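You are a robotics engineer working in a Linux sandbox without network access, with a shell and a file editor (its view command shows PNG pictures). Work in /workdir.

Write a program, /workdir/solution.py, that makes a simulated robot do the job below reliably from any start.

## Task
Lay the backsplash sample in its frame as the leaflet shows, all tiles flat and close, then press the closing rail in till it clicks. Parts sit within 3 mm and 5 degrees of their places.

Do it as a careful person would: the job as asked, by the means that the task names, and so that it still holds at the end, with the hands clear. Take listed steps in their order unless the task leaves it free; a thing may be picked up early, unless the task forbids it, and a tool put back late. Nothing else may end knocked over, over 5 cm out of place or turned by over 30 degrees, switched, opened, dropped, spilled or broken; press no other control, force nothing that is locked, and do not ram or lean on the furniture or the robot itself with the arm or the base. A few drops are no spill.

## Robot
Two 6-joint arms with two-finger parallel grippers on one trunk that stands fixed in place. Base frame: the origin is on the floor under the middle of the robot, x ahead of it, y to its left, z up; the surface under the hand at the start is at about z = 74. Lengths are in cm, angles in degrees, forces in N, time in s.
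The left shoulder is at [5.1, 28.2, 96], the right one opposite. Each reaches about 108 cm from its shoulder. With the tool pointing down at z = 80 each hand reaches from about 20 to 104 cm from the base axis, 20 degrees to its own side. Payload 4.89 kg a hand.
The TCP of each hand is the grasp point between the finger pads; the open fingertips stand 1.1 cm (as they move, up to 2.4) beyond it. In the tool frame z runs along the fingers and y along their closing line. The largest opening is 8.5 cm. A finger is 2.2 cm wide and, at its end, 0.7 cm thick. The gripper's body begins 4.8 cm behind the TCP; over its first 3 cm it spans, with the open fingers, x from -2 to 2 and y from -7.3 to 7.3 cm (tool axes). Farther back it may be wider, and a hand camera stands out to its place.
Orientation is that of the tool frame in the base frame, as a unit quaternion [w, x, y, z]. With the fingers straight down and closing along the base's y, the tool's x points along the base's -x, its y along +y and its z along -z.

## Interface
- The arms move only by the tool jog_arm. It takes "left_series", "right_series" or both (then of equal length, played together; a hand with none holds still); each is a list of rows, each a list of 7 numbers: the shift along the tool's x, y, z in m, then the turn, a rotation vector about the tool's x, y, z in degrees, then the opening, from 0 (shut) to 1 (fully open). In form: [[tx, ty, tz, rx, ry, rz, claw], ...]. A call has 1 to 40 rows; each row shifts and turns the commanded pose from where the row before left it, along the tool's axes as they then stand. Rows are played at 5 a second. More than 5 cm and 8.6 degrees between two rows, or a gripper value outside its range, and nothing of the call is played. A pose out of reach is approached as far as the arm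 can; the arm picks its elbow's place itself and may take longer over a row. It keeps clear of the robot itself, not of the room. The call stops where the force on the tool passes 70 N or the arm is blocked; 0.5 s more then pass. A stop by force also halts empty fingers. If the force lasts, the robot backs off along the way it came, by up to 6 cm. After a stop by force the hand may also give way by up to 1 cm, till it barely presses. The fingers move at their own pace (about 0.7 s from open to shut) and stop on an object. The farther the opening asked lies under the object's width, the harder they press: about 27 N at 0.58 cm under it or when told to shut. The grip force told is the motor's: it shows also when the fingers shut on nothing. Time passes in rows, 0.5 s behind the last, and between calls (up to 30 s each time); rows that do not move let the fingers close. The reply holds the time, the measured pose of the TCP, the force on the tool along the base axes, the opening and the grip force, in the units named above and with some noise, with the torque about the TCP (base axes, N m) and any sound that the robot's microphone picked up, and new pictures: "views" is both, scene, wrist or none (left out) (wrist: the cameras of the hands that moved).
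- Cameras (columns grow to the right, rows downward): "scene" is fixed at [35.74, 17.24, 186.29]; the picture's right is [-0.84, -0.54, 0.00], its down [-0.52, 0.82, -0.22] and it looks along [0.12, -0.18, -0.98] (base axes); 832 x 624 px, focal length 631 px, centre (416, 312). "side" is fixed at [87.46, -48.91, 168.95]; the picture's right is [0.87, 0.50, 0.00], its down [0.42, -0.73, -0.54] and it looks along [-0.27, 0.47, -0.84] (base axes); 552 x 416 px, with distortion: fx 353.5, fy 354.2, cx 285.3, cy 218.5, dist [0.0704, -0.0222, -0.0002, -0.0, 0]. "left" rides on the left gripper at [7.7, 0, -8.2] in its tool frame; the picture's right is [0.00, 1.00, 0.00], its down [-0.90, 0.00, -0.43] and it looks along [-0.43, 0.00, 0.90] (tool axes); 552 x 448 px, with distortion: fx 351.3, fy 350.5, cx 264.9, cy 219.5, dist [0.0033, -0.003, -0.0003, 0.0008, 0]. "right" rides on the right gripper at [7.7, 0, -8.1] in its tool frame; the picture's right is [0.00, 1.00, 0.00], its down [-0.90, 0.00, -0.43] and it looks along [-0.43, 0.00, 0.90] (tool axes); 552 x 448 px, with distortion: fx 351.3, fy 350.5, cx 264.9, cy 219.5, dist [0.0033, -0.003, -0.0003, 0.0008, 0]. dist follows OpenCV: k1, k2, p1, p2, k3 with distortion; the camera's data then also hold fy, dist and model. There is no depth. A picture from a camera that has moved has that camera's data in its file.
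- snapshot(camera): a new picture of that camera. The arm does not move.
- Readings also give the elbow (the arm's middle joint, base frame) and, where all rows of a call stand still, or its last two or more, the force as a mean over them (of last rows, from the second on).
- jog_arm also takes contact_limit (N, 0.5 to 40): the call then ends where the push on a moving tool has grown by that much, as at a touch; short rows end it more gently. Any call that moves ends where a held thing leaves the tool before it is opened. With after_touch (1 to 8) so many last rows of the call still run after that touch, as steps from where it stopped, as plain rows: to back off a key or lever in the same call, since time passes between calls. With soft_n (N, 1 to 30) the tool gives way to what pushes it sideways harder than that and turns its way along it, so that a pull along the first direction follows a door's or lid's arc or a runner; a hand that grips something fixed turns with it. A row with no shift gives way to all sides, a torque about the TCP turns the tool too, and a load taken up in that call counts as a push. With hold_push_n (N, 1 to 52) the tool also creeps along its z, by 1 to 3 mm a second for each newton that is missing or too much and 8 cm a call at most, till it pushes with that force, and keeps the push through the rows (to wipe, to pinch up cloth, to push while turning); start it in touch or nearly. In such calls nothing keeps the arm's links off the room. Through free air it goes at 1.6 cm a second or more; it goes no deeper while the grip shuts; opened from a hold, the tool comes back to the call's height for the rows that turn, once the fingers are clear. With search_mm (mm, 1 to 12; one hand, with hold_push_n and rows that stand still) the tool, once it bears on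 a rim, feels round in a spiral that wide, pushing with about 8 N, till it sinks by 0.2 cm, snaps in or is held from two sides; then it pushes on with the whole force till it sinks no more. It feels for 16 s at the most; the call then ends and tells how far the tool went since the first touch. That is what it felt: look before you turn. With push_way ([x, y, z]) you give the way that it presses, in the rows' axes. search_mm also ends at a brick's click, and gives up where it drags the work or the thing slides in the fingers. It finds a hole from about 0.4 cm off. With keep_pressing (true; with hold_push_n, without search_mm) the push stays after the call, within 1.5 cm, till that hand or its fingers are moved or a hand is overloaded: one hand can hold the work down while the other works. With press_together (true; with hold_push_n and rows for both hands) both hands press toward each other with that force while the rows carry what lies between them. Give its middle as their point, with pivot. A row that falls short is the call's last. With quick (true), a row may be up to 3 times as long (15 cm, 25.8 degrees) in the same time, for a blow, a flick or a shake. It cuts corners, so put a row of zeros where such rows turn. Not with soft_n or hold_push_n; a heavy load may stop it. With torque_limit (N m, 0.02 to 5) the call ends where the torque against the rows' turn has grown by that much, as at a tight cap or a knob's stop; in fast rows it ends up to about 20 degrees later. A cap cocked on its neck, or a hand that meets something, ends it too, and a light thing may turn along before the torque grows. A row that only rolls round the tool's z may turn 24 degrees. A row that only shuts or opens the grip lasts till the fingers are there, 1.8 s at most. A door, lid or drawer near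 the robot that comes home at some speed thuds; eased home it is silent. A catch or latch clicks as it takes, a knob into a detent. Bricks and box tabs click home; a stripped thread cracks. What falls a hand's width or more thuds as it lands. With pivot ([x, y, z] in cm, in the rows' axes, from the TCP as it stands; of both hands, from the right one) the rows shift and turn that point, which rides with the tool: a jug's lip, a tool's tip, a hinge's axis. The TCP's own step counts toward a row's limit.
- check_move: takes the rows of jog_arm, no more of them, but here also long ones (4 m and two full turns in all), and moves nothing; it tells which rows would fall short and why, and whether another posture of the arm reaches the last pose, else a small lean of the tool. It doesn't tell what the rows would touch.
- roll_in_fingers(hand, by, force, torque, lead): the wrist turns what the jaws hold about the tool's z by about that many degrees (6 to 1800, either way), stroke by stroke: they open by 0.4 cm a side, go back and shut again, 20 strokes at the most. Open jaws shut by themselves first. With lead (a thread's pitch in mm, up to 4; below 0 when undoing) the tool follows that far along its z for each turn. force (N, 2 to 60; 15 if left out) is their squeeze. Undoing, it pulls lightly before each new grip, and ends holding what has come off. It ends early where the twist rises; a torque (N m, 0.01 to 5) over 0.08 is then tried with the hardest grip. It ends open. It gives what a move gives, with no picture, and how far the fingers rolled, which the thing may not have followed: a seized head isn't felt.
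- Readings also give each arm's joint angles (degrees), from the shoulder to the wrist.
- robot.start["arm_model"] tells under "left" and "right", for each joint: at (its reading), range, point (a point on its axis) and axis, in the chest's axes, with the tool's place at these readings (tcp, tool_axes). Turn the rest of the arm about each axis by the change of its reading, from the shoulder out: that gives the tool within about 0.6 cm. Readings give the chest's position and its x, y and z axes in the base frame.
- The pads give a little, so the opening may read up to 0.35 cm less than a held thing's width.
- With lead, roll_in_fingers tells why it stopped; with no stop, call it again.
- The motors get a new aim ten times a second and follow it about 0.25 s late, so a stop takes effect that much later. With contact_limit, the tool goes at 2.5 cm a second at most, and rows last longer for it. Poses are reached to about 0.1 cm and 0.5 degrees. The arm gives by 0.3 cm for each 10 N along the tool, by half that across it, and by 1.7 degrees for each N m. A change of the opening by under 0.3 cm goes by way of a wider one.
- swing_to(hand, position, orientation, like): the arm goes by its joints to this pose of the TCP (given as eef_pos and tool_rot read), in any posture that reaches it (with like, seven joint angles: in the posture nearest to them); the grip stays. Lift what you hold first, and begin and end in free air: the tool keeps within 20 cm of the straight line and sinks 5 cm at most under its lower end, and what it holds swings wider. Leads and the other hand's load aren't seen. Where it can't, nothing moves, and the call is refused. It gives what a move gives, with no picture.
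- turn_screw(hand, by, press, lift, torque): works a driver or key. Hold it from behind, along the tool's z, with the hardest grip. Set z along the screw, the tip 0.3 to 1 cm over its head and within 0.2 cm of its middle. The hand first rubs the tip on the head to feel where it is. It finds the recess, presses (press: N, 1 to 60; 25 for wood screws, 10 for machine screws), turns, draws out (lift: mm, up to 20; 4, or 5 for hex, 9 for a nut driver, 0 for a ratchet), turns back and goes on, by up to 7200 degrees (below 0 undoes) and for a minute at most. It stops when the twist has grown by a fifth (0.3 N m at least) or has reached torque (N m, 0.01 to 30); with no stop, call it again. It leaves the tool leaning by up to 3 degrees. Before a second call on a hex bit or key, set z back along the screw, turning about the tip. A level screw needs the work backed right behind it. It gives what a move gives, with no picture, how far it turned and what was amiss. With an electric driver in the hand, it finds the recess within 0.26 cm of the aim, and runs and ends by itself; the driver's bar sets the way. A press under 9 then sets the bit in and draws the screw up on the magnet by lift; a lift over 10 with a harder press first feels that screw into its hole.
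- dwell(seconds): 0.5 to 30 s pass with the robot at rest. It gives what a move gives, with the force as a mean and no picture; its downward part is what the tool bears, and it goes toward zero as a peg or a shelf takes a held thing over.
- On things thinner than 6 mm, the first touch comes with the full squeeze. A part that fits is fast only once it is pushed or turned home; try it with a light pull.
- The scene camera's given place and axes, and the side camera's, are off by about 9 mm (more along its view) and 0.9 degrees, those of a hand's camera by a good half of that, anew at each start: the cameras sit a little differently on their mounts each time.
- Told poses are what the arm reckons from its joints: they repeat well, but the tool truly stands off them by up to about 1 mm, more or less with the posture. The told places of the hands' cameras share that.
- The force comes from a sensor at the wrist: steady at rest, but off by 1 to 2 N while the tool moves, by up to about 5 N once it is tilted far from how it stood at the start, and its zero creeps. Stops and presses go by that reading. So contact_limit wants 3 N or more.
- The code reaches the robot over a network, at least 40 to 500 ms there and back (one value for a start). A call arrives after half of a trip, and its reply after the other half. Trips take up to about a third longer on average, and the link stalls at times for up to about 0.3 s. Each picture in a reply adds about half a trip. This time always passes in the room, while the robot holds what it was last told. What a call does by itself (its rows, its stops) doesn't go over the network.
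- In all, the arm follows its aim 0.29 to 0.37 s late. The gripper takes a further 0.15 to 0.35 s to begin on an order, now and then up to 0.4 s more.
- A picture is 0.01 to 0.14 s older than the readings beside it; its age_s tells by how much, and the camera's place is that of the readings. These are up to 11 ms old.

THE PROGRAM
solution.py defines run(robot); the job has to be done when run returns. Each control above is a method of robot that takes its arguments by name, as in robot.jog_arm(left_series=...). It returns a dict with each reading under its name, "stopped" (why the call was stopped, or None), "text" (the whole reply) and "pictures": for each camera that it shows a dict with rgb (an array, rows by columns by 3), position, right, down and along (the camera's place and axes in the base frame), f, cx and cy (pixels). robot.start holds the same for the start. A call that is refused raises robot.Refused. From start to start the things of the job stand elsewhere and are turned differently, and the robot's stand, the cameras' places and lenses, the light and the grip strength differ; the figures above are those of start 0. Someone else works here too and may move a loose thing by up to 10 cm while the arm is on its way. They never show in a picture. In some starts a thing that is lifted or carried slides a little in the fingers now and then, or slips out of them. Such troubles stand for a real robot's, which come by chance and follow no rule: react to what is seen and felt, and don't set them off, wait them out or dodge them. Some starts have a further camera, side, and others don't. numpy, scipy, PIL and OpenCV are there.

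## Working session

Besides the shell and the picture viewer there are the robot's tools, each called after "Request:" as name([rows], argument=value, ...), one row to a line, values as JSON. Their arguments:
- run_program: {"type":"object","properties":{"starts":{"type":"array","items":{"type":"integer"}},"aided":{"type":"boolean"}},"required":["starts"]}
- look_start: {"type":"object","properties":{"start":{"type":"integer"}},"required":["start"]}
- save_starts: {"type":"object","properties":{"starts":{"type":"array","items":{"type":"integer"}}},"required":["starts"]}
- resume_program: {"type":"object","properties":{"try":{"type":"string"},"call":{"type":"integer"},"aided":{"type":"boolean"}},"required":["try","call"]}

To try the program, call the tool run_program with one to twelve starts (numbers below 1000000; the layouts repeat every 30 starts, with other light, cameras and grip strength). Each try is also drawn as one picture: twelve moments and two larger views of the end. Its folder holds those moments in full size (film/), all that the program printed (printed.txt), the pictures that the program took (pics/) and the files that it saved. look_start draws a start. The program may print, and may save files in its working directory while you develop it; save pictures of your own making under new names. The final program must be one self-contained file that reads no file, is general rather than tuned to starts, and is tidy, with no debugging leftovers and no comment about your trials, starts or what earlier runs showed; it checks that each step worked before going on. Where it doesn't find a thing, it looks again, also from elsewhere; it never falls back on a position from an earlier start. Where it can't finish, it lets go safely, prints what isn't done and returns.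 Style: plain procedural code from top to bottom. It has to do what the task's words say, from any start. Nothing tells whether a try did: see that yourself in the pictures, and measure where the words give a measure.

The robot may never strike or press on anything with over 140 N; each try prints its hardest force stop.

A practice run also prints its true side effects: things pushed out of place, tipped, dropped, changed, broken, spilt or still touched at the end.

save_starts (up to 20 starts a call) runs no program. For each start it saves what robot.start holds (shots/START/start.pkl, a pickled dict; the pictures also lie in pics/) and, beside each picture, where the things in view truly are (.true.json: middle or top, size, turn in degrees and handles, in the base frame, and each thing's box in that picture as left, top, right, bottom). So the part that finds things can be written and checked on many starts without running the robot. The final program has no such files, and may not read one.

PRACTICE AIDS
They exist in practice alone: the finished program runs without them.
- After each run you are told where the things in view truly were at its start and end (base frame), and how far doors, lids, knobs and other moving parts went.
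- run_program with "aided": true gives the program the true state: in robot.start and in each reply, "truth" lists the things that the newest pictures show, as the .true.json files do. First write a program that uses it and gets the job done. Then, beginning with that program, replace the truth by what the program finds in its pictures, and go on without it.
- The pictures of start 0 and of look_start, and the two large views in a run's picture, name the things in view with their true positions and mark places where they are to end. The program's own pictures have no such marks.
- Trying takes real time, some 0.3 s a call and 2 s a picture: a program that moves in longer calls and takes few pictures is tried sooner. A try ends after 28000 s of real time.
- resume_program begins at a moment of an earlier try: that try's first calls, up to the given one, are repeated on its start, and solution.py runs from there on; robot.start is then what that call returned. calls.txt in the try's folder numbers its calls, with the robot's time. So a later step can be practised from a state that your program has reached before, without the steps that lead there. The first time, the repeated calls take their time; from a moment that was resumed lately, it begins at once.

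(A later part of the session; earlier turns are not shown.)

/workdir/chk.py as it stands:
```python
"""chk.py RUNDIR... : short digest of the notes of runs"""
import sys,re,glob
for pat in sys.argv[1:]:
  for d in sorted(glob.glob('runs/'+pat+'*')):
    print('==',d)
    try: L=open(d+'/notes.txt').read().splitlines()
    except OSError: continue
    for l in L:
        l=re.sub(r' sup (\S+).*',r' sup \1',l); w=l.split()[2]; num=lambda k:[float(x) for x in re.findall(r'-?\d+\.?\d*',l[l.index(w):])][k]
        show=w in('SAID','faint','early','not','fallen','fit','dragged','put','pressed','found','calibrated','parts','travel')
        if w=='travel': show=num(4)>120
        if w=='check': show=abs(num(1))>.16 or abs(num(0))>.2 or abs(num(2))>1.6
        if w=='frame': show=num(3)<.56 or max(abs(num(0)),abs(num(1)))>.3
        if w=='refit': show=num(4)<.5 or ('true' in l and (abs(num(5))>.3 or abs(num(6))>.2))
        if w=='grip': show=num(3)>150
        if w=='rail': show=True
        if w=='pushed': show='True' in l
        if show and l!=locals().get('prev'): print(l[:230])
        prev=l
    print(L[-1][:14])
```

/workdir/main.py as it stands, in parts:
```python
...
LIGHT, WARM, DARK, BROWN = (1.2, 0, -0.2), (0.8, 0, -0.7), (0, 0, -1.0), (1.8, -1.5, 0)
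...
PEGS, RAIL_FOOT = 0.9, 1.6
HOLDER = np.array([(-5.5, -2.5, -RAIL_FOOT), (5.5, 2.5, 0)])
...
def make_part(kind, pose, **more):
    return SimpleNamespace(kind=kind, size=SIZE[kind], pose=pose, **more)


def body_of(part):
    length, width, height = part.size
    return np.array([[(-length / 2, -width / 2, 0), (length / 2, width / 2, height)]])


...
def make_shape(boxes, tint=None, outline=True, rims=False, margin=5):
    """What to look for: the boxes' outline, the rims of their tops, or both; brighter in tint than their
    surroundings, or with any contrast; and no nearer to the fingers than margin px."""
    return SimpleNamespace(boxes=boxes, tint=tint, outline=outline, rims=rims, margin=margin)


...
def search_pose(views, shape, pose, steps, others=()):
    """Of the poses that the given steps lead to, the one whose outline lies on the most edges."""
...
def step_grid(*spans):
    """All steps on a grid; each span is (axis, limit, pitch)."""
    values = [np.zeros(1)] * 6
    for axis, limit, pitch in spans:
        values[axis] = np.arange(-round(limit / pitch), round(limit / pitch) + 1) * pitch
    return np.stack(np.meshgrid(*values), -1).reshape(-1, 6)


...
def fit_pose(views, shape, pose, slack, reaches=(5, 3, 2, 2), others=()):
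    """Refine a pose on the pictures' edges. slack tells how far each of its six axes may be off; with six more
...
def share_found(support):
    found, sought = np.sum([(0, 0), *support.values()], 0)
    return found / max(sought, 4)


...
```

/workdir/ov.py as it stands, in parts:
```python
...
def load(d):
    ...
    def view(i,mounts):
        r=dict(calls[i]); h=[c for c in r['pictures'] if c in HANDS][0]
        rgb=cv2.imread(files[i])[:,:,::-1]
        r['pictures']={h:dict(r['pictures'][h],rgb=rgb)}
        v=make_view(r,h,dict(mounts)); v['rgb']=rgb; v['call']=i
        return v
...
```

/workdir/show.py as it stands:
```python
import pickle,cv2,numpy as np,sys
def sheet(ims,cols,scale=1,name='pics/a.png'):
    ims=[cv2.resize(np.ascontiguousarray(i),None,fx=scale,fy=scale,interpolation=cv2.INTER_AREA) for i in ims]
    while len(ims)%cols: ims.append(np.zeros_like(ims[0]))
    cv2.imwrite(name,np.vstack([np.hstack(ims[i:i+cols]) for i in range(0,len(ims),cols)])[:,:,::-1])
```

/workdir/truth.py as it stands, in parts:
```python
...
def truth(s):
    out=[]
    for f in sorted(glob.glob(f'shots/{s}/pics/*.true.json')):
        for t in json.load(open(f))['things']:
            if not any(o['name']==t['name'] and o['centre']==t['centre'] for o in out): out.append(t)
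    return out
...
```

```bash
cd /workdir && cat runs/032_start478/notes.txt | cut -c1-330 | head -150; cat t52.py; cat truth.py
```

```text
#32 t50 found [68.  3.] 92.0
#40 t75 calibrated right [ 0.79 -0.05 -0.64] [-0.19  0.48 -0.96  0.22  0.31  0.07] 0.86 0.55 0.43 0.4
#49 t103 calibrated left [ 0.01  0.05 -0.04] [ 0.44  0.06  0.61  0.09  0.59 -0.46] 0.91
#49 t103 room
#49 t103 parts 13 ['stone'] square(60,32)0.73 black(41,-18)0.82 stone(97,33)0.86 black(49,-8)0.89 square(91,-29)0.92 stone(86,40)0.92 stone(70,26)0.95 stone(56,50)0.96 amber(63,-32)0.97 copper(61,-19)0.98 rail(73,-22)1.00 slate(45,-34)1.03 pearl(55,-24)1.09
#62 t156 frame [ 0.   -0.01  0.03] 0.83 sup 0.85 1:96/96 3:44/47 6:57/75 7:45/77 13:44/50 15:31/56 18:3/4 19:4/4 25:3/3 27:2/3 30:67/75 31:79/84 37:3/3 39:3/3 42:62/78 43:68/69 49:24/24 51:29/29 55:1/1
#62 t156 parts 14 [] stone(83,-23)0.54 square(60,32)0.75 stone(97,33)0.84 black(41,-18)0.85 black(49,-8)0.90 stone(70,26)0.92 stone(86,40)0.92 stone(56,50)0.93 square(91,-29)0.94 rail(73,-22)0.94 slate(45,-34)0.98 amber(63,-32)1.02 copper(61,-19)1.02 pearl(55,-24)1.08
#84 t214 parts 14 [] stone(83,-23)0.62 square(60,32)0.72 black(41,-18)0.84 stone(97,33)0.85 stone(70,26)0.90 stone(86,40)0.93 stone(56,50)0.94 square(91,-29)0.98 black(49,-8)0.98 amber(63,-32)1.00 rail(73,-22)1.00 copper(61,-19)1.00 slate(45,-34)1.00 pearl(55,-24)1.07
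#84 t214 checkpoint 0
#84 t214 grip stone [70.5  25.75 74.  ] -10.51 left [0. 0.] 6.98 0.0
#87 t244 refit stone [0.03 0.08 0.   0.39] 1.0  sup 0.91 1:25/25 3:25/25 4:13/14 6:15/15 7:4/11
#90 t250 gripped stone 4.96 34.6 [-0.04  0.07 -0.01  0.18 -0.18  0.18]
#93 t258 held stone 0 
#93 t258 frame [-0.05 -0.04 -0.  ] 0.91 sup 0.95 6:64/64 13:15/21 15:30/30 18:12/12 27:8/8 30:53/54 31:53/53 49:8/10 51:16/16 54:0/5
#96 t265 nudged 0.04 True [-0.7, 1.3, -0.4]
#97 t267 landed [ 0.02 -1.86  0.04] True [-0.3, 0.1, 0.2]
#102 t284 pushed [-0.03  0.   -0.09  0.35 -0.23  0.08] False [0.8, 0.2, 0.4]
#106 t289 frame [ 0.06 -0.04  0.02] 0.87 sup 0.94 13:46/47 15:44/44 18:4/4 19:4/4 27:2/2 30:24/24 31:10/24 39:1/2 42:24/24 43:23/23 49:28/28 51:28/28 54:2/2 55:2/2
#106 t289 check stone [0.05 0.09 0.29]  sup 0.95 0:19/19 6:9/9 7:7/9
#106 t289 checkpoint 1
#106 t289 grip stone [ 82.75 -23.    74.  ] -1.67 right [0. 0.] 6.98 0.0
#109 t300 refit stone [-0.32  0.27  0.    0.28] 1.0  sup 0.59 1:0/24 3:24/24 4:13/13 6:14/14 7:0/11
#112 t306 gripped stone 4.99 34.1 [-0.02  0.01 -0.03 -0.    0.16 -0.21]
#115 t314 held stone 0 
#115 t314 frame [-0.05  0.03  0.2 ] 0.51 sup 0.62 7:8/65 13:20/22 15:18/21 19:9/10 39:4/6 42:34/34 43:31/56 49:6/6 51:10/10 55:4/4
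#117 t318 early [-0.47 -0.    1.63  0.22  3.73 -0.03] 
#121 t333 put down stone [38. -2. 74.] 0.01 (9.98, 4.98, 1.2) False
#126 t342 frame [ 0.02  0.01 -0.18] 0.93 sup 0.95 1:35/35 6:4/4 7:3/3 13:34/36 15:36/36 19:2/2 25:3/3 27:0/3 30:25/25 31:25/34 37:1/1 39:1/1 42:26/26 43:25/25 49:22/22 51:22/22 54:1/1 55:1/1
#126 t342 checkpoint 1
#126 t342 grip stone [38. -2. 74.] -17.46 right [0. 0.] 6.98 0.0
#128 t346 refit stone [0.09 0.06 0.   0.18] 1.0  sup 0.44 1:0/23 3:23/23 4:13/13 6:0/13 7:0/10
#131 t352 gripped stone 4.99 34.8 [-0.03 -0.05 -0.01 -0.    0.16  0.18]
#134 t361 held stone 0 
#134 t361 frame [ 0.01 -0.01  0.14] 0.91 sup 0.93 7:61/65 13:27/28 15:25/25 19:8/10 39:7/7 42:47/55 43:52/56 49:8/8 51:13/13 55:4/4
#137 t368 nudged 0.04 True [0.7, -2.0, -0.5]
#138 t370 not level [ 0.    0.06  1.08 -0.1  -1.54 -0.23] [0.4, -1.6, 0.1]
#143 t386 put down stone [38. -2. 74.] 0.05 (9.98, 4.98, 1.2) False
#148 t395 frame [-0.  -0.  -0.1] 0.91 sup 0.93 1:35/35 6:4/4 7:3/3 13:34/36 15:35/35 19:2/2 25:2/3 27:0/3 30:24/24 31:23/34 37:0/1 39:0/1 42:26/26 43:25/25 49:22/22 51:22/22 54:1/1 55:1/1
#148 t395 checkpoint 1
#148 t395 grip stone [38. -2. 74.] -17.46 right [0. 0.] 6.98 0.0
#150 t399 refit stone [-0.1   0.08  0.    0.13] 1.0  sup 0.47 1:0/23 3:23/23 4:12/12 6:3/13 7:0/10
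#153 t405 gripped stone 4.99 34.6 [ 0.02 -0.01 -0.    0.08  0.41  0.21]
#156 t414 SAID stopped in row 1 (right hand): the held thing left the tool; the commanded pose is now the measured one
#156 t414 held stone 0 
#156 t414 frame [-0.03  0.04 -0.25] 0.63 sup 0.70 1:0/3 7:21/65 13:21/22 15:17/22 19:10/10 39:6/6 42:50/55 43:38/56 49:11/11 51:11/11 55:0/4
#164 t431 frame [-0.02 -0.02  0.25] 0.78 sup 0.85 1:77/77 3:23/39 6:3/3 7:18/42 13:103/110 15:93/112 18:7/8 19:9/9 25:1/1 27:3/5 30:39/40 31:36/46 37:0/4 39:2/5 42:58/92 43:84/88 49:68/68 51:68/68 54:4/4 55:4/4
#164 t431 fallen stone [62.2   9.15 78.42]
#164 t431 fit fallen [62.  10.6 76.2]4.98 0.35 [62.1  8.1 76. ]4.98 0.30 [62.1  8.1 76. ]4.98 0.30
#178 t462 frame [ 0.06  0.01 -0.08] 0.81 sup 0.84 1:96/96 3:46/47 6:47/75 7:60/76 13:45/50 15:31/56 18:4/4 19:4/4 25:3/3 27:1/3 30:69/75 31:75/84 37:3/3 39:1/3 42:54/78 43:63/69 49:24/24 51:29/29 55:1/1
#178 t462 parts 12 ['stone'] square(60,32)0.71 stone(97,33)0.87 black(41,-18)0.89 stone(56,50)0.91 square(91,-29)0.91 stone(86,40)0.91 rail(73,-22)0.96 black(49,-8)0.96 slate(45,-34)0.98 amber(63,-32)1.00 copper(61,-19)1.01 pearl(55,-24)1.08
#200 t522 parts 12 ['stone'] square(60,32)0.70 stone(97,33)0.86 black(41,-18)0.87 square(91,-29)0.92 stone(56,50)0.93 stone(86,40)0.94 black(49,-8)0.99 amber(63,-32)1.00 slate(45,-34)1.00 rail(73,-22)1.00 copper(61,-19)1.01 pearl(55,-24)1.08
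#200 t522 faint stone (49.7,33.0)0.67 (92.3,-51.5)0.34 (35.0,-62.7)0.25 (89.8,-49.0)0.25
#200 t522 checkpoint 1
#200 t522 grip stone [49.67 33.   74.  ] 134.33 left [2. 0.] 6.98 125.01
#203 t558 refit stone [ 0.08 -0.01  0.   -0.32] 0.95  sup 0.94 1:20/22 3:21/22 4:13/13 6:13/14 7:10/11
#206 t564 gripped stone 4.96 34.6 [ 0.   -0.    0.06 -0.06  0.1  -0.24]
#209 t573 held stone 0 
#209 t573 frame [-0.01 -0.02  0.16] 0.83 sup 0.83 7:45/69 13:16/21 15:21/21 19:7/11 39:7/7 42:59/59 43:53/60 49:0/6 51:8/8 55:5/5
#211 t576 early [ 0.5   0.14  3.15  0.03 -4.23  0.2 ] 
#215 t589 put down stone [38. 22. 74.] 0.62 (9.98, 4.98, 1.2) False
#220 t598 frame [-0.07 -0.   -0.09] 0.87 sup 0.92 1:32/32 6:3/3 7:3/3 13:28/32 15:28/28 19:4/4 25:2/2 30:25/25 31:19/28 37:1/1 39:0/1 42:21/28 43:27/27 49:23/23 51:20/20 55:2/2
#220 t598 checkpoint 1
#220 t598 grip stone [38. 22. 74.] -24.36 left [0. 0.] 6.98 0.0
#222 t602 refit stone [-0.05 -0.13  0.    0.17] 1.0  sup 0.94 1:25/25 3:25/25 4:14/14 6:10/15 7:11/11
#225 t609 gripped stone 4.96 34.9 [-0.    0.03  0.03  0.06  0.15 -0.11]
#228 t616 held stone 0 
#228 t616 frame [ 0.09  0.02 -0.04] 0.58 sup 0.63 7:15/69 13:17/25 15:25/25 19:11/11 39:6/7 42:50/59 43:43/60 49:0/9 51:11/11 55:0/5
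#230 t619 early [-0.45  0.07  2.89  0.21  3.9  -0.33] 
#234 t632 put down stone [38. 22. 74.] 0.24 (9.98, 4.98, 1.2) False
#239 t641 frame [-0.02  0.03  0.05] 0.9 sup 0.93 1:32/32 6:3/3 7:3/3 13:28/32 15:28/28 19:4/4 25:2/2 30:26/26 31:24/28 37:1/1 39:0/1 42:20/28 43:27/27 49:23/23 51:20/20 55:2/2
#239 t641 checkpoint 1
#239 t641 grip stone [38. 22. 74.] -24.36 left [0. 0.] 6.98 0.0
#241 t646 refit stone [ 0.03  0.03  0.   -0.37] 1.0  sup 0.71 1:25/25 3:25/25 4:0/14 6:3/15 7:11/11
#244 t652 gripped stone 4.96 34.3 [-0.    0.01  0.03  0.11  0.04  0.07]
#247 t659 held stone 0 
#247 t659 frame [ 0.04 -0.03 -0.09] 0.77 sup 0.86 7:71/71 13:18/30 15:28/29 19:12/12 39:8/8 42:45/60 43:61/61 49:4/13 51:14/14 55:0/5
#249 t662 early [ 0.56  0.02  2.84 -0.12 -3.69  0.04] 
#253 t675 put down stone [38. 22. 74.] 0.33 (9.98, 4.98, 1.2) False
#258 t684 frame [-0.1   0.02  0.01] 0.9 sup 0.92 1:32/32 6:3/3 7:3/3 13:25/32 15:28/28 19:4/4 25:2/2 30:26/26 31:23/28 37:1/1 39:0/1 42:21/28 43:27/27 49:23/23 51:20/20 55:2/2
#258 t684 checkpoint 1
#258 t684 grip stone [38. 22. 74.] -24.36 left [0. 0.] 6.98 0.0
#260 t689 refit stone [ 0.07  0.04  0.   -0.22] 1.0  sup 0.97 1:25/25 3:25/25 4:14/14 6:12/15 7:11/11
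#263 t695 gripped stone 4.96 34.0 [ 0.05  0.01 -0.03 -0.09  0.21  0.01]
#266 t702 held stone 0 
#266 t702 frame [ 0.11 -0.05  0.1 ] 0.66 sup 0.68 7:23/70 13:16/27 15:25/25 19:11/11 39:7/7 42:58/58 43:42/60 49:0/11 51:11/11 55:0/5
#268 t705 early [-0.4   0.07  2.86  0.21  3.84 -0.07] 
#272 t718 put down stone [38. 22. 74.] 0.2 (9.98, 4.98, 1.2) False
#277 t727 frame [-0.07  0.03 -0.01] 0.91 sup 0.95 1:32/32 6:3/3 7:3/3 13:29/32 15:28/28 19:4/4 25:2/2 30:25/25 31:25/28 37:1/1 39:1/1 42:20/28 43:27/27 49:23/23 51:20/20 55:2/2
#277 t727 checkpoint 1
#277 t727 grip stone [38. 22. 74.] -24.36 left [0. 0.] 6.98 0.0
#279 t732 refit stone [ 0.06 -0.05  0.   -0.02] 1.0  sup 1.00 1:25/25 3:25/25 4:14/14 6:15/15 7:11/11
#282 t738 gripped stone 0.0 28.1 [-0.01 -0.01 -0.15 -0.04  0.11  0.06]
#291 t761 frame [ 0.02 -0.02 -0.09] 0.84 sup 0.94 3:41/41 7:23/32 13:30/30 15:38/39 18:1/1 19:5/5 39:2/3 42:16/20 43:21/21 49:20/20 51:21/21 54:1/1 55:2/2
#291 t761 fallen stone [38.07 22.01 74.  ]
#291 t761 fit fallen [45.6 17.5 74. ]4.98 1.00 [45.6 17.5 74. ]4.98 1.00 [45.6 17.5 74. ]4.98 1.00
#291 t761 checkpoint 1
#291 t761 grip stone [45.59 17.51 74.  ] -19.42 left [0. 0.] 6.98 0.0
#293 t768 refit stone [-0.02  0.02  0.    0.01] 1.0  sup 0.93 1:25/25 3:25/25 4:14/14 6:14/15 7:6/11
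#296 t775 gripped stone 4.96 34.2 [-0.02 -0.07 -0.01  0.   -0.   -0.13]
#299 t782 held stone 0 
#299 t782 frame [0.01 0.01 0.06] 0.59 sup 0.63 7:22/70 13:16/25 15:25/25 19:11/11 39:7/7 42:43/59 43:44/60 49:0/9 51:11/11 55:0/5
#301 t785 early [-0.46  0.04  2.87  0.13  3.81 -0.03] 
#305 t798 put down stone [42.  8. 74.] 0.25 (9.98, 4.98, 1.2) False
#310 t807 frame [-0.04  0.01 -0.05] 0.85 sup 0.91 1:32/32 6:3/3 7:3/3 13:29/32 15:28/28 19:4/4 25:1/2 30:25/25 31:17/28 37:1/1 39:0/1 42:21/28 43:27/27 49:23/23 51:20/20 55:2/2
#310 t807 checkpoint 1
#310 t807 grip stone [42.  8. 74.] -17.4 left [0. 0.] 6.98 0.0
#312 t811 refit stone [ 0.01 -0.06  0.    0.23] 1.0  sup 0.99 1:25/25 3:25/25 4:14/14 6:15/15 7:10/11
#315 t817 gripped stone 4.96 34.6 [ 0.04 -0.02  0.04 -0.15  0.06 -0.06]
#318 t825 held stone 0 
#318 t825 frame [0.04 0.01 0.03] 0.8 sup 0.88 7:71/71 13:19/29 15:29/30 19:12/12 39:8/8 42:47/59 43:61/61 49:4/12 51:14/14 55:0/5
#320 t828 early [ 0.52  0.03  2.81 -0.05 -3.95 -0.02] 
#324 t841 put down stone [42.  8. 74.] 0.34 (9.98, 4.98, 1.2) False
#329 t850 frame [-0.11  0.05  0.02] 0.91 sup 0.95 1:32/32 6:3/3 7:3/3 13:29/32 15:28/28 19:4/4 25:2/2 30:26/26 31:24/28 37:1/1 39:1/1 42:21/28 43:27/27 49:23/23 51:20/20 55:2/2
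#329 t850 checkpoint 1
#329 t850 grip stone [42.  8. 74.] -17.4 left [0. 0.] 6.98 0.0
#331 t854 refit stone [-0.1   0.01  0.    0.04] 1.0  sup 1.00 1:25/25 3:25/25 4:14/14 6:15/15 7:11/11
#334 t860 gripped stone 4.96 33.7 [-0.   -0.03  0.04 -0.04  0.11  0.01]
#337 t867 held stone 0 
#337 t867 frame [ 0.12 -0.05  0.28] 0.66 sup 0.72 7:35/70 13:25/26 15:19/25 19:5/11 39:7/7 42:51/59 43:39/60 49:7/11 51:11/11 55:5/5
#339 t870 early [-0.44  0.06  2.89  0.14  3.86 -0.16] 
#343 t883 put down stone [42.  8. 74.] 0.24 (9.98, 4.98, 1.2) False
#348 t892 frame [-0.08  0.03 -0.24] 0.9 sup 0.93 1:32/32 6:3/3 7:3/3 13:28/32 15:28/28 19:4/4 25:2/2 30:25/25 31:23/28 37:1/1 39:0/1 42:21/28 43:27/27 49:23/23 51:20/20 55:2/2
#348 t892 checkpoint 1
#348 t892 grip stone [42.  8. 74.] -17.4 left [0. 0.] 6.98 0.0
#350 t896 refit stone [-0.01  0.01  0.   -0.16] 1.0  sup 0.93 1:25/25 3:25/25 4:14/14 6:15/15 7:5/11
#353 t902 gripped stone 4.96 34.3 [ 0.05  0.02  0.06 -0.06 -0.15 -0.08]
#356 t910 held stone 0 
#356 t910 frame [ 0.07 -0.04 -0.09] 0.75 sup 0.85 7:68/71 13:18/31 15:29/30 19:11/12 39:8/8 42:49/59 43:59/61 49:3/13 51:14/14 54:1/1 55:0/5
#358 t912 early [ 0.48  0.04  2.82  0.19 -3.98 -0.07] 
#362 t926 put down stone [42.  8. 74.] 0.35 (9.98, 4.98, 1.2) False
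#367 t934 frame [-0.09  0.02  0.07] 0.91 sup 0.94 1:32/32 6:3/3 7:3/3 13:28/32 15:28/28 19:4/4 25:2/2 30:25/25 31:24/28 37:1/1 39:0/1 42:21/28 43:27/27 49:23/23 51:20/20 55:2/2
from ov import *
import main
main.note=lambda *a,**k:None
calls,notes,T,view=load('030_start438'); H=[n for n in notes if 'heights' in n][0]['heights']
n=[n for n in notes if 'rated' in n][0]; V=[view(i,n['mounts']) for i in n['views']]
job=SimpleNamespace(frame=n['frame'],laid=[],loose=[],missed=[]); map_room(job,H)
grid=table_grid(MAP_LOW,MAP_HIGH,.25); bare=bare_table(V)
for s,p in outline_guesses(V,grid,['black'],TABLE)['black']:
    c=colour_of(V,'black',p); print(p[:2,3],'edge %.2f'%(s/.7),c,'mis %.2f doubt %.2f bare %.2f'%(colour_misfit('black',c),doubt_about(job,p),bare_round(bare,'black',p)))
p=flat_pose(45.8,13.6,74,101)
for v in V: print(v['hand'],colour_of([v],'black',p))
g=table_grid((35,3),(57,25),.1)
ims=[np.uint8(np.clip((np.exp(from_above(v,g,75.2)[0])-12)*(from_above(v,g,75.2)[1]>0)[...,None],0,255))[::-1,::-1].copy() for v in V if from_above(v,g,75.2)[1].mean()>0]
sheet(ims,6,1)
import json,glob,pickle
def truth(s):
    out=[]
    for f in sorted(glob.glob(f'shots/{s}/pics/*.true.json')):
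        for t in json.load(open(f))['things']:
            if not any(o['name']==t['name'] and o['centre']==t['centre'] for o in out): out.append(t)
    return out
def start(s): return pickle.load(open(f'shots/{s}/start.pkl','rb'))
```

```bash
cd /workdir && python3 chk.py 032 | cut -c1-220 | head -150
```

```text
== runs/032_start451
#32 t60 found [67.  -4.5] 8.0
#40 t87 calibrated right [-0.2   0.3   0.08] [ 0.64  0.39  0.04  0.75 -0.49  0.08] 0.93 0.44 0.42 0.29
#49 t118 calibrated left [0.04 0.   0.03] [ 0.18  0.21 -1.02  0.03  0.36  0.44] 0.89
#49 t118 parts 13 ['stone'] black(42,-25)0.63 rail(78,-32)0.74 stone(52,32)0.84 stone(38,8)0.91 copper(37,-8)0.94 stone(64,17)0.95 square(86,38)0.96 stone(77,20)0.96 square(42,-38)1.03 amber(62,-32)1.05 slate(62,-44)1.12
#62 t176 parts 13 ['stone'] rail(78,-32)0.69 black(42,-25)0.79 stone(52,32)0.83 stone(64,17)0.93 stone(77,20)0.96 square(86,38)0.96 stone(38,8)0.96 square(42,-38)0.97 copper(37,-8)0.98 amber(62,-32)1.03 slate(62,-44)1.04
#84 t239 parts 13 ['stone'] black(42,-25)0.67 rail(78,-32)0.70 stone(52,32)0.79 stone(64,17)0.95 stone(77,20)0.95 copper(37,-8)0.96 stone(38,8)0.96 square(86,38)0.97 slate(62,-44)1.01 square(42,-38)1.03 amber(62,-32)1.04
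#84 t239 faint stone (33.2,22.7)0.76 (32.1,26.1)0.31 (70.5,16.3)0.18 (51.6,-54.8)0.14
#112 t340 SAID stopped in row 6 (left hand): the held thing left the tool; the commanded pose is now the measured one
#119 t357 fallen stone [76.87 19.81 78.98]
#119 t357 fit fallen [76.8 19.8 74. ]4.98 0.83 [76.8 19.8 74. ]4.98 0.83 [76.8 19.8 74. ]4.98 0.83
#126 t380 SAID stopped in row 29 (left hand): the held thing left the tool; the commanded pose is now the measured one
#133 t397 fallen stone [71.55  4.78 78.99]
#133 t397 fit fallen [71.9  5.1 76.4]4.98 0.96 [71.9  5.1 76.4]4.98 0.96 [85.5 -0.3 74. ]4.98 0.48
#144 t432 put down stone [70. 20. 74.] 0.04 (9.98, 4.98, 1.2) False
#392 t1059 SAID stopped in row 6 (left hand): the held thing left the tool; the commanded pose is now the measured one
#399 t1080 fallen stone [33.21 22.74 78.96]
#399 t1080 fit fallen [33.2 22.8 74. ]4.98 0.78 [33.2 22.8 74. ]4.98 0.78 [33.2 22.8 74. ]4.98 0.78
#435 t1176 rail at [ 0.   -0.    0.83 -0.24  0.06  0.09] stopped in row 19 (right hand): the force on the tool changed by as much as was asked; the commanded pose now lies on the row's line, as far along as the tool got
#436 t1182 rail at [-0.07  0.05  0.48  1.26  0.19 -0.03] stopped in row 2 (right hand): it sank and bears again, or is held from two sides; the commanded pose is now the measured one
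#441 t1195 SAID heard: snap
#443 t1199 pressed 0 0.06 ['heard: snap']
#443 t1199 pre
== runs/032_start459
#32 t48 found [66.  -4.5] -88.0
#40 t72 calibrated right [0.24 0.89 1.68] [-0.1   0.5   0.31  0.07 -0.24 -0.02] 0.89 0.53 0.46 0.41
#49 t101 calibrated left [-0.16 -0.04  0.  ] [ 0.05  0.46  0.39 -0.25  0.18 -0.39] 0.9
#49 t101 parts 13 ['stone'] stone(57,17)0.55 rail(78,-32)0.74 stone(47,30)0.77 square(70,-43)0.91 copper(40,-31)0.92 square(83,24)0.95 black(55,-26)0.96 stone(71,17)0.97 slate(47,-22)1.00 stone(83,33)1.00 amber(62,-28)1.
#62 t155 parts 13 ['stone'] stone(57,17)0.58 rail(78,-32)0.75 stone(47,30)0.84 square(70,-43)0.91 square(83,24)0.94 copper(40,-31)0.96 stone(71,17)0.96 black(55,-27)0.99 stone(83,33)1.00 amber(62,-28)1.03 pearl(55,-40)1.
#84 t210 parts 13 ['stone'] stone(57,17)0.62 rail(78,-32)0.73 stone(47,30)0.80 square(70,-43)0.86 slate(48,-23)0.87 square(83,24)0.94 stone(71,17)0.95 copper(40,-31)0.98 stone(83,33)1.01 amber(62,-28)1.04 black(54,-26)1.
#84 t210 faint stone (38.9,10.6)0.67 (84.8,-58.9)0.24 (88.2,-23.6)0.16 (54.1,-62.1)0.15
#120 t315 not level [-0.39 -0.06  1.52 -0.12  3.65 -0.09] [0.7, 1.9, 0.7]
#123 t322 SAID stopped in row 17 (left hand): the held thing left the tool; the commanded pose is now the measured one
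#130 t339 fallen stone [67.29  7.89 78.79]
#130 t339 fit fallen [67.4  6.7 76.7]4.98 0.92 [67.4  6.7 76.7]4.98 0.92 [76.1  1.  76.7]4.98 0.49
#140 t365 put down stone [68. 18. 74.] 0.05 (9.98, 4.98, 1.2) False
#177 t448 not level [-0.89  0.03  0.43 -0.01 -0.16  0.03] [-0.1, -0.2, -0.5]
#182 t462 put down black [ 70. -28.  74.] 2.69 (12.98, 1.63, 1.2) False
#192 t486 fallen black [ 70. -28.  74.]
#192 t486 fit fallen [ 70.  -22.5  75.3]1.63 0.83 [ 70.  -22.5  75.4]1.63 0.83 [ 70.  -22.5  75.4]1.63 0.83
#202 t514 put down black [46. -8. 74.] 0.23 (12.98, 1.63, 1.2) False
#279 t675 frame [-0.01 -0.02  0.09] 0.51 sup 0.63
#321 t768 frame [-0.01 -0.01  0.34] 0.52 sup 0.59
#407 t956 SAID stopped in row 6 (left hand): the held thing left the tool; the commanded pose is now the measured one
#414 t974 fallen stone [47.16 30.33 79.03]
#414 t974 fit fallen [47.  30.3 74. ]4.98 0.91 [47.  30.3 74. ]4.98 0.91 [47.  30.3 74. ]4.98 0.91
#443 t1039 frame [0.04 0.11 0.03] 0.52 sup 0.67
#445 t1043 early [-0.43 -0.05  1.56 -0.1   4.23  0.02] 
#447 t1048 SAID stopped in row 9 (left hand): the held thing left the tool; the commanded pose is now the measured one
#454 t1066 fallen stone [66.44  5.68 79.85]
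#454 t1066 fit fallen [66.1  3.3 76.7]4.98 0.68 [66.1  3.3 76.7]4.98 0.68 [59.1  0.1 76.6]4.98 0.36
#465 t1098 put down stone [66. 20. 74.] -0.03 (9.98, 4.98, 1.2) False
#477 t1124 frame [ 0.05  0.09 -0.02] 0.51 sup 0.54
#504 t1185 rail at [ 0.01 -0.05  0.8   0.41 -0.01  0.03] stopped in row 19 (right hand): the force on the tool changed by as much as was asked; the commanded pose now lies on the row's line, as far along as the tool got
#505 t1192 rail at [ 0.06  0.04  0.4   1.36 -0.69 -0.06] stopped in row 2 (right hand): it sank and bears again, or is held from two sides; the commanded pose is now the measured one
#510 t1204 SAID heard: snap
#512 t1207 pressed 0 -0.02 ['heard: snap']
#512 t1207 pre
== runs/032_start460
#32 t42 found [65.5  4. ] -92.0
#40 t66 calibrated right [-0.17  0.06  0.6 ] [-0.13  0.01 -0.32 -0.27  0.08 -0.15] 0.87 0.45 0.36 0.44
#49 t91 calibrated left [0.01 0.08 0.15] [ 0.41 -0.21 -0.35  0.2  -0.35 -0.24] 0.89
#49 t91 parts 14 [] rail(78,-24)0.68 square(67,-32)0.84 black(44,-6)0.86 copper(40,-22)0.95 stone(42,10)0.97 stone(76,42)0.98 square(68,22)0.99 slate(69,-16)0.99 black(55,-19)0.99 stone(76,24)1.00 amber(58,-34)1.00 stone
#187 t388 frame [-0.07  0.03 -0.14] 0.38 sup 0.75
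#229 t470 SAID stopped in row 3 (left hand): the held thing left the tool; the commanded pose is now the measured one
#235 t484 fallen square [67.5  22.64 78.94]
#235 t484 fit fallen [67.4 22.4 74. ]4.98 0.73 [67.4 22.4 74. ]4.98 0.73 [67.4 22.4 74. ]4.98 0.73
#321 t654 check stone [ 0.01  0.2  -0.57]  sup 0.87
#336 t680 frame [-0.02 -0.09  0.17] 0.45 sup 0.54
#363 t738 rail at [-0.1   0.01  1.11 -0.01  0.57 -0.23] stopped in row 19 (right hand): the force on the tool changed by as much as was asked; the commanded pose now lies on the row's line, as far along as the tool got
#364 t747 rail at [ 0.11  0.02  0.68  0.09 -0.48 -0.55] stopped in row 2 (right hand): it sank and bears again, or is held from two sides; the commanded pose is now the measured one
#370 t757 pressed 0 0.77 []
#377 t770 frame [-0.02 -0.05  0.1 ] 0.51 sup 0.60
#377 t770 fallen rail [54.14  4.42 75.38]
#377 t770 fit fallen [54.1  4.3 76.1]2.8 0.86 [54.1  4.3 76.1]2.8 0.85 [54.6  4.3 76.4]2.8 0.83
#390 t804 put down rail [44.   4.  74.9] -0.01 (24, 2.8, 1.6) False
#405 t833 rail at [-0.02  0.01  0.75  0.24 -0.08 -0.04] stopped in row 19 (left hand): the force on the tool changed by as much as was asked; the commanded pose now lies on the row's line, as far along as the tool got
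#406 t848 rail at [ 0.    0.02  0.52  3.24 -0.13  0.77] stopped in row 2 (left hand): it sank and bears again, or is held from two sides; the commanded pose is now the measured one
#411 t858 SAID heard: snap
#413 t861 pressed 0 0.12 ['heard: snap']
#413 t861 pres
== runs/032_start461
#32 t45 found [59.5  7. ] -88.0
#40 t70 calibrated right [-0.04  0.4  -0.56] [-0.24  0.57 -0.07  0.19 -0.04  0.16] 0.87 0.44 0.39 0.39
#49 t96 calibrated left [ 0.07  0.09 -0.07] [ 0.01 -0.1  -0.11 -0.34  0.26  0.13] 0.91
#49 t96 parts 14 [] rail(70,-24)0.72 square(83,-32)0.92 stone(83,35)0.95 stone(48,28)0.99 stone(38,12)0.99 amber(48,-33)1.00 copper(55,-17)1.00 square(67,40)1.01 stone(57,41)1.02 stone(66,28)1.03 pearl(35,-37)1.04 slate(
#207 t446 frame [0.08 0.02 0.07] 0.41 sup 0.55
#207 t446 frame [0.09 0.02 0.06] 0.49 sup 0.62
#274 t579 SAID stopped in row 3 (right hand): the held thing left the tool; the commanded pose is now the measured one
#280 t592 fallen square [ 82.69 -31.7   79.01]
#280 t592 fit fallen [ 82.2 -31.9  74. ]4.98 0.76 [ 82.2 -31.9  74. ]4.98 0.75 [ 82.2 -31.9  74. ]4.98 0.75
#362 t772 rail at [ 0.08 -0.01  1.    0.4  -0.55  0.17] stopped in row 20 (right hand): the force on the tool changed by as much as was asked; the commanded pose now lies on the row's line, as far along as the tool got
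#363 t777 rail at [ 0.02 -0.08  0.4   1.14  0.49  0.18] stopped in row 2 (right hand): it sank and bears again, or is held from two sides; the commanded pose is now the measured one
#368 t788 SAID heard: snap
#370 t791 pressed 0 -0.01 ['heard: snap']
#370 t791 pres
== runs/032_start465
#32 t61 found [59.5  6. ] -88.0
#40 t88 calibrated right [-0.15  0.38 -1.48] [ 0.07  0.03 -1.08 -0.51 -0.48  0.13] 0.85 0.45 0.36 0.39
#49 t119 calibrated left [-0.02  0.02  0.13] [-0.06  0.31 -0.14  0.19  0.25  0.07] 0.89
#49 t119 parts 14 [] rail(73,-23)0.68 black(38,2)0.80 stone(37,44)0.94 copper(56,-21)0.96 stone(62,34)0.97 stone(76,33)0.99 amber(54,-32)0.99 square(49,41)1.00 stone(36,15)1.00 square(41,-26)1.02 stone(50,30)1.03 pearl(8
#78 t226 frame [-0.01  0.03  0.02] 0.53 sup 0.60
#123 t339 frame [ 0.04 -0.01  0.36] 0.43 sup 0.53
#209 t555 frame [0.02 0.01 0.03] 0.53 sup 0.58
#349 t907 rail at [-0.   -0.01  0.55  0.32 -0.16  0.13] None
#354 t920 SAID heard: snap
#356 t924 pressed 0 -0.04 ['heard: snap']
#356 t924 pres
== runs/032_start466
#32 t55 found [65.5 -5. ] -88.0
#40 t82 calibrated right [ 0.34  1.03 -0.58] [-0.36  0.26  0.25 -0.34 -0.54  0.45] 0.91 0.48 0.41 0.39
#49 t111 calibrated left [-0.02 -0.11  0.1 ] [ 0.37  0.31  0.73 -0.4  -0.1  -0.26] 0.87
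#49 t111 parts 13 ['stone'] rail(78,-33)0.71 square(63,-42)0.82 stone(69,32)0.83 black(68,-22)0.84 copper(34,-26)0.87 square(89,31)0.92 amber(88,-39)0.93 black(40,-12)0.95 stone(53,28)0.95 stone(74,15)0.96 slate(51,-25)0
#62 t168 parts 13 ['stone'] rail(78,-33)0.74 square(63,-42)0.80 black(40,-12)0.81 stone(69,32)0.83 copper(34,-26)0.86 black(68,-22)0.89 slate(51,-25)0.90 stone(53,28)0.92 square(89,31)0.92 stone(62,15)0.93 amber(88,-39)0
#84 t228 parts 13 ['stone'] rail(78,-33)0.74 square(63,-42)0.75 black(68,-22)0.82 stone(69,32)0.82 copper(34,-26)0.85 slate(51,-25)0.89 stone(53,28)0.92 amber(88,-39)0.93 stone(62,15)0.95 square(89,31)0.95 pearl(69,-31)0
#84 t228 faint stone (52.3,41.4)0.66 (84.9,-59.0)0.28 (75.8,-59.1)0.25 (60.5,34.9)0.09
#131 t370 refit black [-0.38  0.02  0.    1.76] 0.48  sup 0.52
#138 t389 fallen black [ 67.75 -21.75  74.  ]
#138 t389 fit fallen [ 67.5 -21.8  74. ]1.63 0.70 [ 67.5 -21.8  74. ]1.63 0.70 [ 67.5 -21.8  74. ]1.63 0.70
#390 t998 rail at [ 0.    0.06  0.61  0.16  0.08 -0.08] None
#395 t1010 SAID heard: snap
#397 t1014 pressed 0 0.05 ['heard: snap']
#397 t1014 pre
== runs/032_start467
#32 t48 found [78.  2.] 84.0
#40 t73 calibrated right [   0.14    1.19 -173.76] [ 0.42 -0.58 -0.66 -0.06  0.06  0.09] 0.92 0.38 0.37 0.51
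#49 t101 calibrated left [-0.06  0.05 -0.07] [ 0.21 -0.27 -1.29  0.   -0.38  0.24] 0.91
#49 t101 parts 14 [] rail(88,-28)0.76 square(98,-35)0.85 stone(91,32)0.93 square(82,22)0.93 stone(54,-0)0.95 amber(57,-12)0.96 copper(44,-36)0.96 stone(49,15)0.96 stone(67,26)0.99 stone(82,44)1.00 slate(82,-40)1.01 pearl
#209 t472 frame [-0.02  0.02  0.13] 0.52 sup 0.73
#320 t716 frame [-0.01 -0.04 -0.04] 0.51 sup 0.57
#347 t778 rail at [ 0.01 -0.07  0.72 -0.24 -0.08 -0.13] None
#352 t789 SAID heard: snap
#354 t792 pressed 0 0.07 ['heard: snap']
#354 t792 pres
== runs/032_start470
#32 t55 found [62.   1.5] -96.0
#40 t83 calibrated right [0.13 0.43 2.65] [-0.15  0.37  0.7  -0.46  0.2  -0.52] 0.92 0.47 0.41 0.47
#49 t112 calibrated left [0.03 0.02 0.03] [ 0.26 -0.53 -1.21  0.1   0.49  0.03] 0.9
#49 t112 parts 14 [] rail(74,-32)0.70 square(61,-37)0.91 slate(52,-18)0.94 black(35,-7)0.94 stone(35,4)0.95 stone(71,41)0.96 stone(54,22)0.97 square(65,20)0.99 stone(39,16)1.00 amber(41,-24)1.01 copper(41,-18)1.02 stone(
#57 t164 frame [-0.03  0.02  0.14] 0.55 sup 0.65
#123 t314 SAID stopped in row 1 (right hand): the held thing left the tool; the commanded pose is now the measured one
#129 t331 fallen amber [ 40.66 -24.41  79.  ]
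#129 t331 fit fallen [ 41.2 -26.5  74. ]1.2 1.00 [ 41.2 -26.5  74. ]1.2 1.00 [ 41.2 -26.5  74. ]1.2 1.00
#139 t362 put down amber [ 60. -28.  74.] -0.05 (6.98, 1.2, 1.63) True
#149 t388 fallen amber [ 60. -28.  74.]
#149 t388 fit fallen [ 60. -28.  74.]1.63 0.76 [ 60. -28.  74.]1.63 0.76 [ 60. -28.  74.]1.63 0.76
#201 t520 frame [-0.07 -0.04  0.11] 0.53 sup 0.62
#244 t620 frame [-0.   -0.02  0.17] 0.5 sup 0.52
#383 t951 rail at [-0.1  -0.01  0.61  0.07  0.16 -0.03] None
#388 t963 SAID heard: snap
```

```bash
cd /workdir && python3 ov.py 032_start478 'refit stone' 4 0.7 && python3 - <<'E'
from truth import *
for s in (28,):
    for t in truth(s): print(t['name'],t['centre'],t.get('size'),t.get('yaw'),t.get('tilt'))
for s in range(30):
    try:
        T=truth(s); r=[t for t in T if 'rail' in t['name']]; h=[t for t in T if 'holder' in t['name']]
        print(s,[ (t['centre'],t['yaw']) for t in r],[ (t['name'],t['centre'],t['size'],t['yaw']) for t in h])
    except Exception as e: print(s,e)
E
```

```text
sample frame [68.0, 3.8, 75.3] [24.0, 25.8, 2.7] 91.0 0
stone tile [97.2, 33.0, 74.6] [10.0, 5.0, 1.2] -47.0 0
stone tile [56.4, 49.5, 74.6] [10.0, 5.0, 1.2] 99.0 0
black strip [41.3, -18.1, 74.6] [13.0, 1.6, 1.2] 178.0 0
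amber strip [62.9, -31.8, 74.6] [7.0, 1.6, 1.2] -5.0 0
slate strip [44.8, -33.8, 74.6] [7.0, 1.6, 1.2] 65.0 0
black strip [48.6, -8.4, 74.6] [13.0, 1.6, 1.2] 69.0 0
copper strip [61.3, -18.6, 74.6] [13.0, 1.6, 1.2] -75.0 0
pearl strip [55.2, -24.4, 74.6] [7.0, 1.6, 1.2] 75.0 0
square stone tile [59.5, 32.3, 74.6] [5.0, 5.0, 1.2] 52.0 0
stone tile [49.7, 33.0, 74.6] [10.0, 5.0, 1.2] 66.0 0
square stone tile [90.9, -29.2, 74.6] [5.0, 5.0, 1.2] -87.0 0
stone tile [85.5, 40.0, 74.6] [10.0, 5.0, 1.2] 72.0 0
stone tile [70.6, 25.8, 74.6] [10.0, 5.0, 1.2] 141.0 0
closing rail [73.1, -22.3, 75.2] [24.0, 2.8, 2.5] 73.0 0
drilled stile [63.6, -42.5, 85.4] [3.8, 21.2, 1.9] -90.0 90
0 [([74.1, -26.4, 75.9], -99.0)] []
1 [([78.4, -32.6, 75.9], -91.0), ([78.4, -32.6, 74.8], -91.0)] [('rail holder', [78.4, -32.6, 74.8], [11.0, 5.0, 1.6], -91.0)]
2 [([82.6, -22.8, 75.9], -90.0)] []
3 [([78.3, -34.8, 75.9], -94.0)] []
4 [([87.0, -24.4, 75.9], -94.0)] []
5 [([82.0, -26.9, 75.9], -83.0)] []
6 [([75.8, -27.0, 75.9], -92.0)] []
7 [([76.5, -33.8, 75.9], -89.0)] []
8 [([77.6, -27.8, 75.9], -90.0)] []
9 [([77.9, -31.6, 75.9], -85.0)] []
10 [([77.4, -24.1, 75.9], -92.0)] []
11 [([70.4, -24.3, 75.9], -106.0)] []
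12 [([76.6, -35.3, 75.9], -90.0)] []
13 [([82.8, -37.9, 75.9], -87.0)] []
14 [([77.4, -32.5, 75.9], -90.0), ([77.4, -32.5, 74.8], -90.0)] [('rail holder', [77.4, -32.5, 74.8], [11.0, 5.0, 1.6], -90.0)]
15 [([72.6, -22.8, 75.9], -90.0), ([72.6, -22.8, 74.8], -90.0)] [('rail holder', [72.6, -22.8, 74.8], [11.0, 5.0, 1.6], -90.0)]
16 [([77.6, -32.8, 75.9], -90.0)] []
17 [([87.6, -27.8, 75.9], -90.0)] []
18 [([68.2, -30.3, 75.9], -70.0), ([68.2, -30.3, 74.8], -70.0)] [('rail holder', [68.2, -30.3, 74.8], [11.0, 5.0, 1.6], -70.0)]
19 [([80.3, -36.3, 75.9], -91.0)] []
20 [([73.8, -32.5, 75.9], -89.0)] []
21 [([87.2, -31.6, 75.9], -93.0), ([87.2, -31.6, 74.8], -93.0)] [('rail holder', [87.2, -31.6, 74.8], [11.0, 5.0, 1.6], -93.0)]
22 [([77.6, -31.7, 75.9], -90.0)] []
23 [([72.1, -33.7, 75.9], -93.0), ([72.1, -33.7, 74.8], -93.0)] [('rail holder', [72.1, -33.7, 74.8], [11.0, 5.0, 1.6], -93.0)]
24 [([78.7, -28.6, 75.9], -93.0), ([78.7, -28.6, 74.8], -93.0)] [('rail holder', [78.7, -28.6, 74.8], [11.0, 5.0, 1.6], -93.0)]
25 [([82.4, -35.6, 75.9], -89.0)] []
26 [([74.1, -31.6, 75.9], -88.0)] []
27 [([72.6, -32.8, 75.9], -90.0)] []
28 [([73.1, -22.3, 75.2], 73.0)] []
29 [([79.8, -21.7, 75.9], -90.0)] []
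```

View /workdir/pics/a.png

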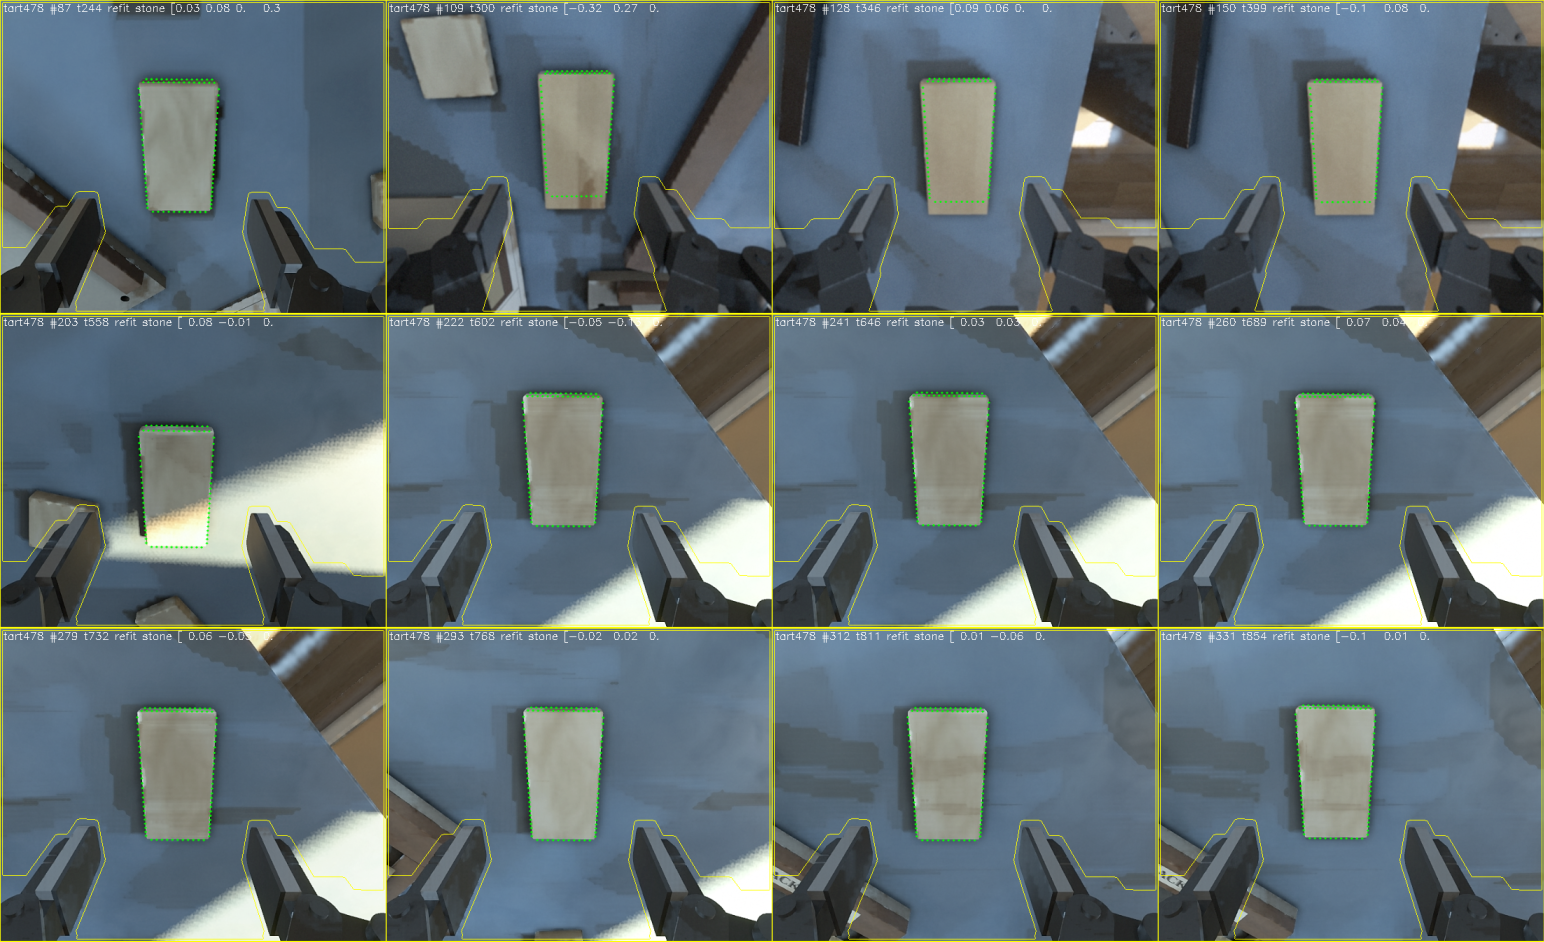

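```bash
cd /workdir && cat > t60.py <<'E'
from ov import *
import main,sys,os
from multiprocessing import Pool
main.note=lambda *a,**k:None
def shares(views,pose,others=()):
    out=[]
    for boxes in (body_of(make_part('stone',pose)), HOLDER+(0,0,RAIL_FOOT)):
        shape=make_shape(boxes,LIGHT)
        p=search_pose(views,shape,pose,step_grid((0,1,.1),(1,.4,.1)),others)
        out.append(share_found(fit_pose(views,shape,p,(.5,.5,0,0,0,3),(3,2),others)[1]))
    return out
def one(d):
    try: calls,notes,T,view=load(d)
    except Exception as e: return []
    res=[]
    for n in notes:
        if 'refit stone' in n['text']:
            v=view(n['call'],n['mounts']); p=n['fits'][0][1]
            res.append(('close',d,n['text'][:6],p[:3,3].round(1),*shares([v],p)))
        if 'rated' in n:
            V=[view(i,n['mounts']) for i in n['views']]
            for part in n['parts']:
                if part.kind=='stone': res.append(('far',d,n['text'][:6]+' %.2f'%part.score,part.pose[:3,3].round(1),*shares(V,part.pose)))
    return res
if __name__=='__main__':
    ds=sorted(glob.glob('runs/03[0-2]_*'))+glob.glob('runs/020_start28')
    with Pool(os.cpu_count()) as P: R=sum(P.map(one,ds),[])
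    for k in ('close','far'):
        r=sorted([x for x in R if x[0]==k],key=lambda x:x[4]-x[5]); print(k,len(r))
        for x in r[:12]: print('  ',*x[1:4],'stone %.2f holder %.2f'%x[4:])
        print('median',np.median([x[4:] for x in r],0))
E
nproc; time python3 t60.py
```

```text
2multiprocessing.pool.RemoteTraceback: 
"""
Traceback (most recent call last):
  File "/workdir/t60.py", line 23, in one
    if part.kind=='stone': res.append(('far',d,n['text'][:6]+' %.2f'%part.score,part.pose[:3,3].round(1),*shares(V,part.pose)))
                                                                                                          ~~~~~~^^^^^^^^^^^^^
  File "/workdir/t60.py", line 9, in shares
    p=search_pose(views,shape,pose,step_grid((0,1,.1),(1,.4,.1)),others)
  File "/workdir/main.py", line 295, in search_pose
    points, normals, _ = outline_points(view, shape, pose, others, spacing=10)
                         ~~~~~~~~~~~~~~^^^^^^^^^^^^^^^^^^^^^^^^^^^^^^^^^^^^^^^
  File "/workdir/main.py", line 246, in outline_points
    ends[:, a], ends[:, b] = box[i, a], box[j, b]
                             ~~~^^^^^^
IndexError: too many indices for array: array is 1-dimensional, but 2 were indexed
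"""

The above exception was the direct cause of the following exception:

Traceback (most recent call last):
  File "/workdir/t60.py", line 27, in <module>
    with Pool(os.cpu_count()) as P: R=sum(P.map(one,ds),[])
                                          ~~~~~^^^^^^^^
IndexError: too many indices for array: array is 1-dimensional, but 2 were indexed

real	0m2.662s
user	0m4.105s
sys	0m0.441s
```

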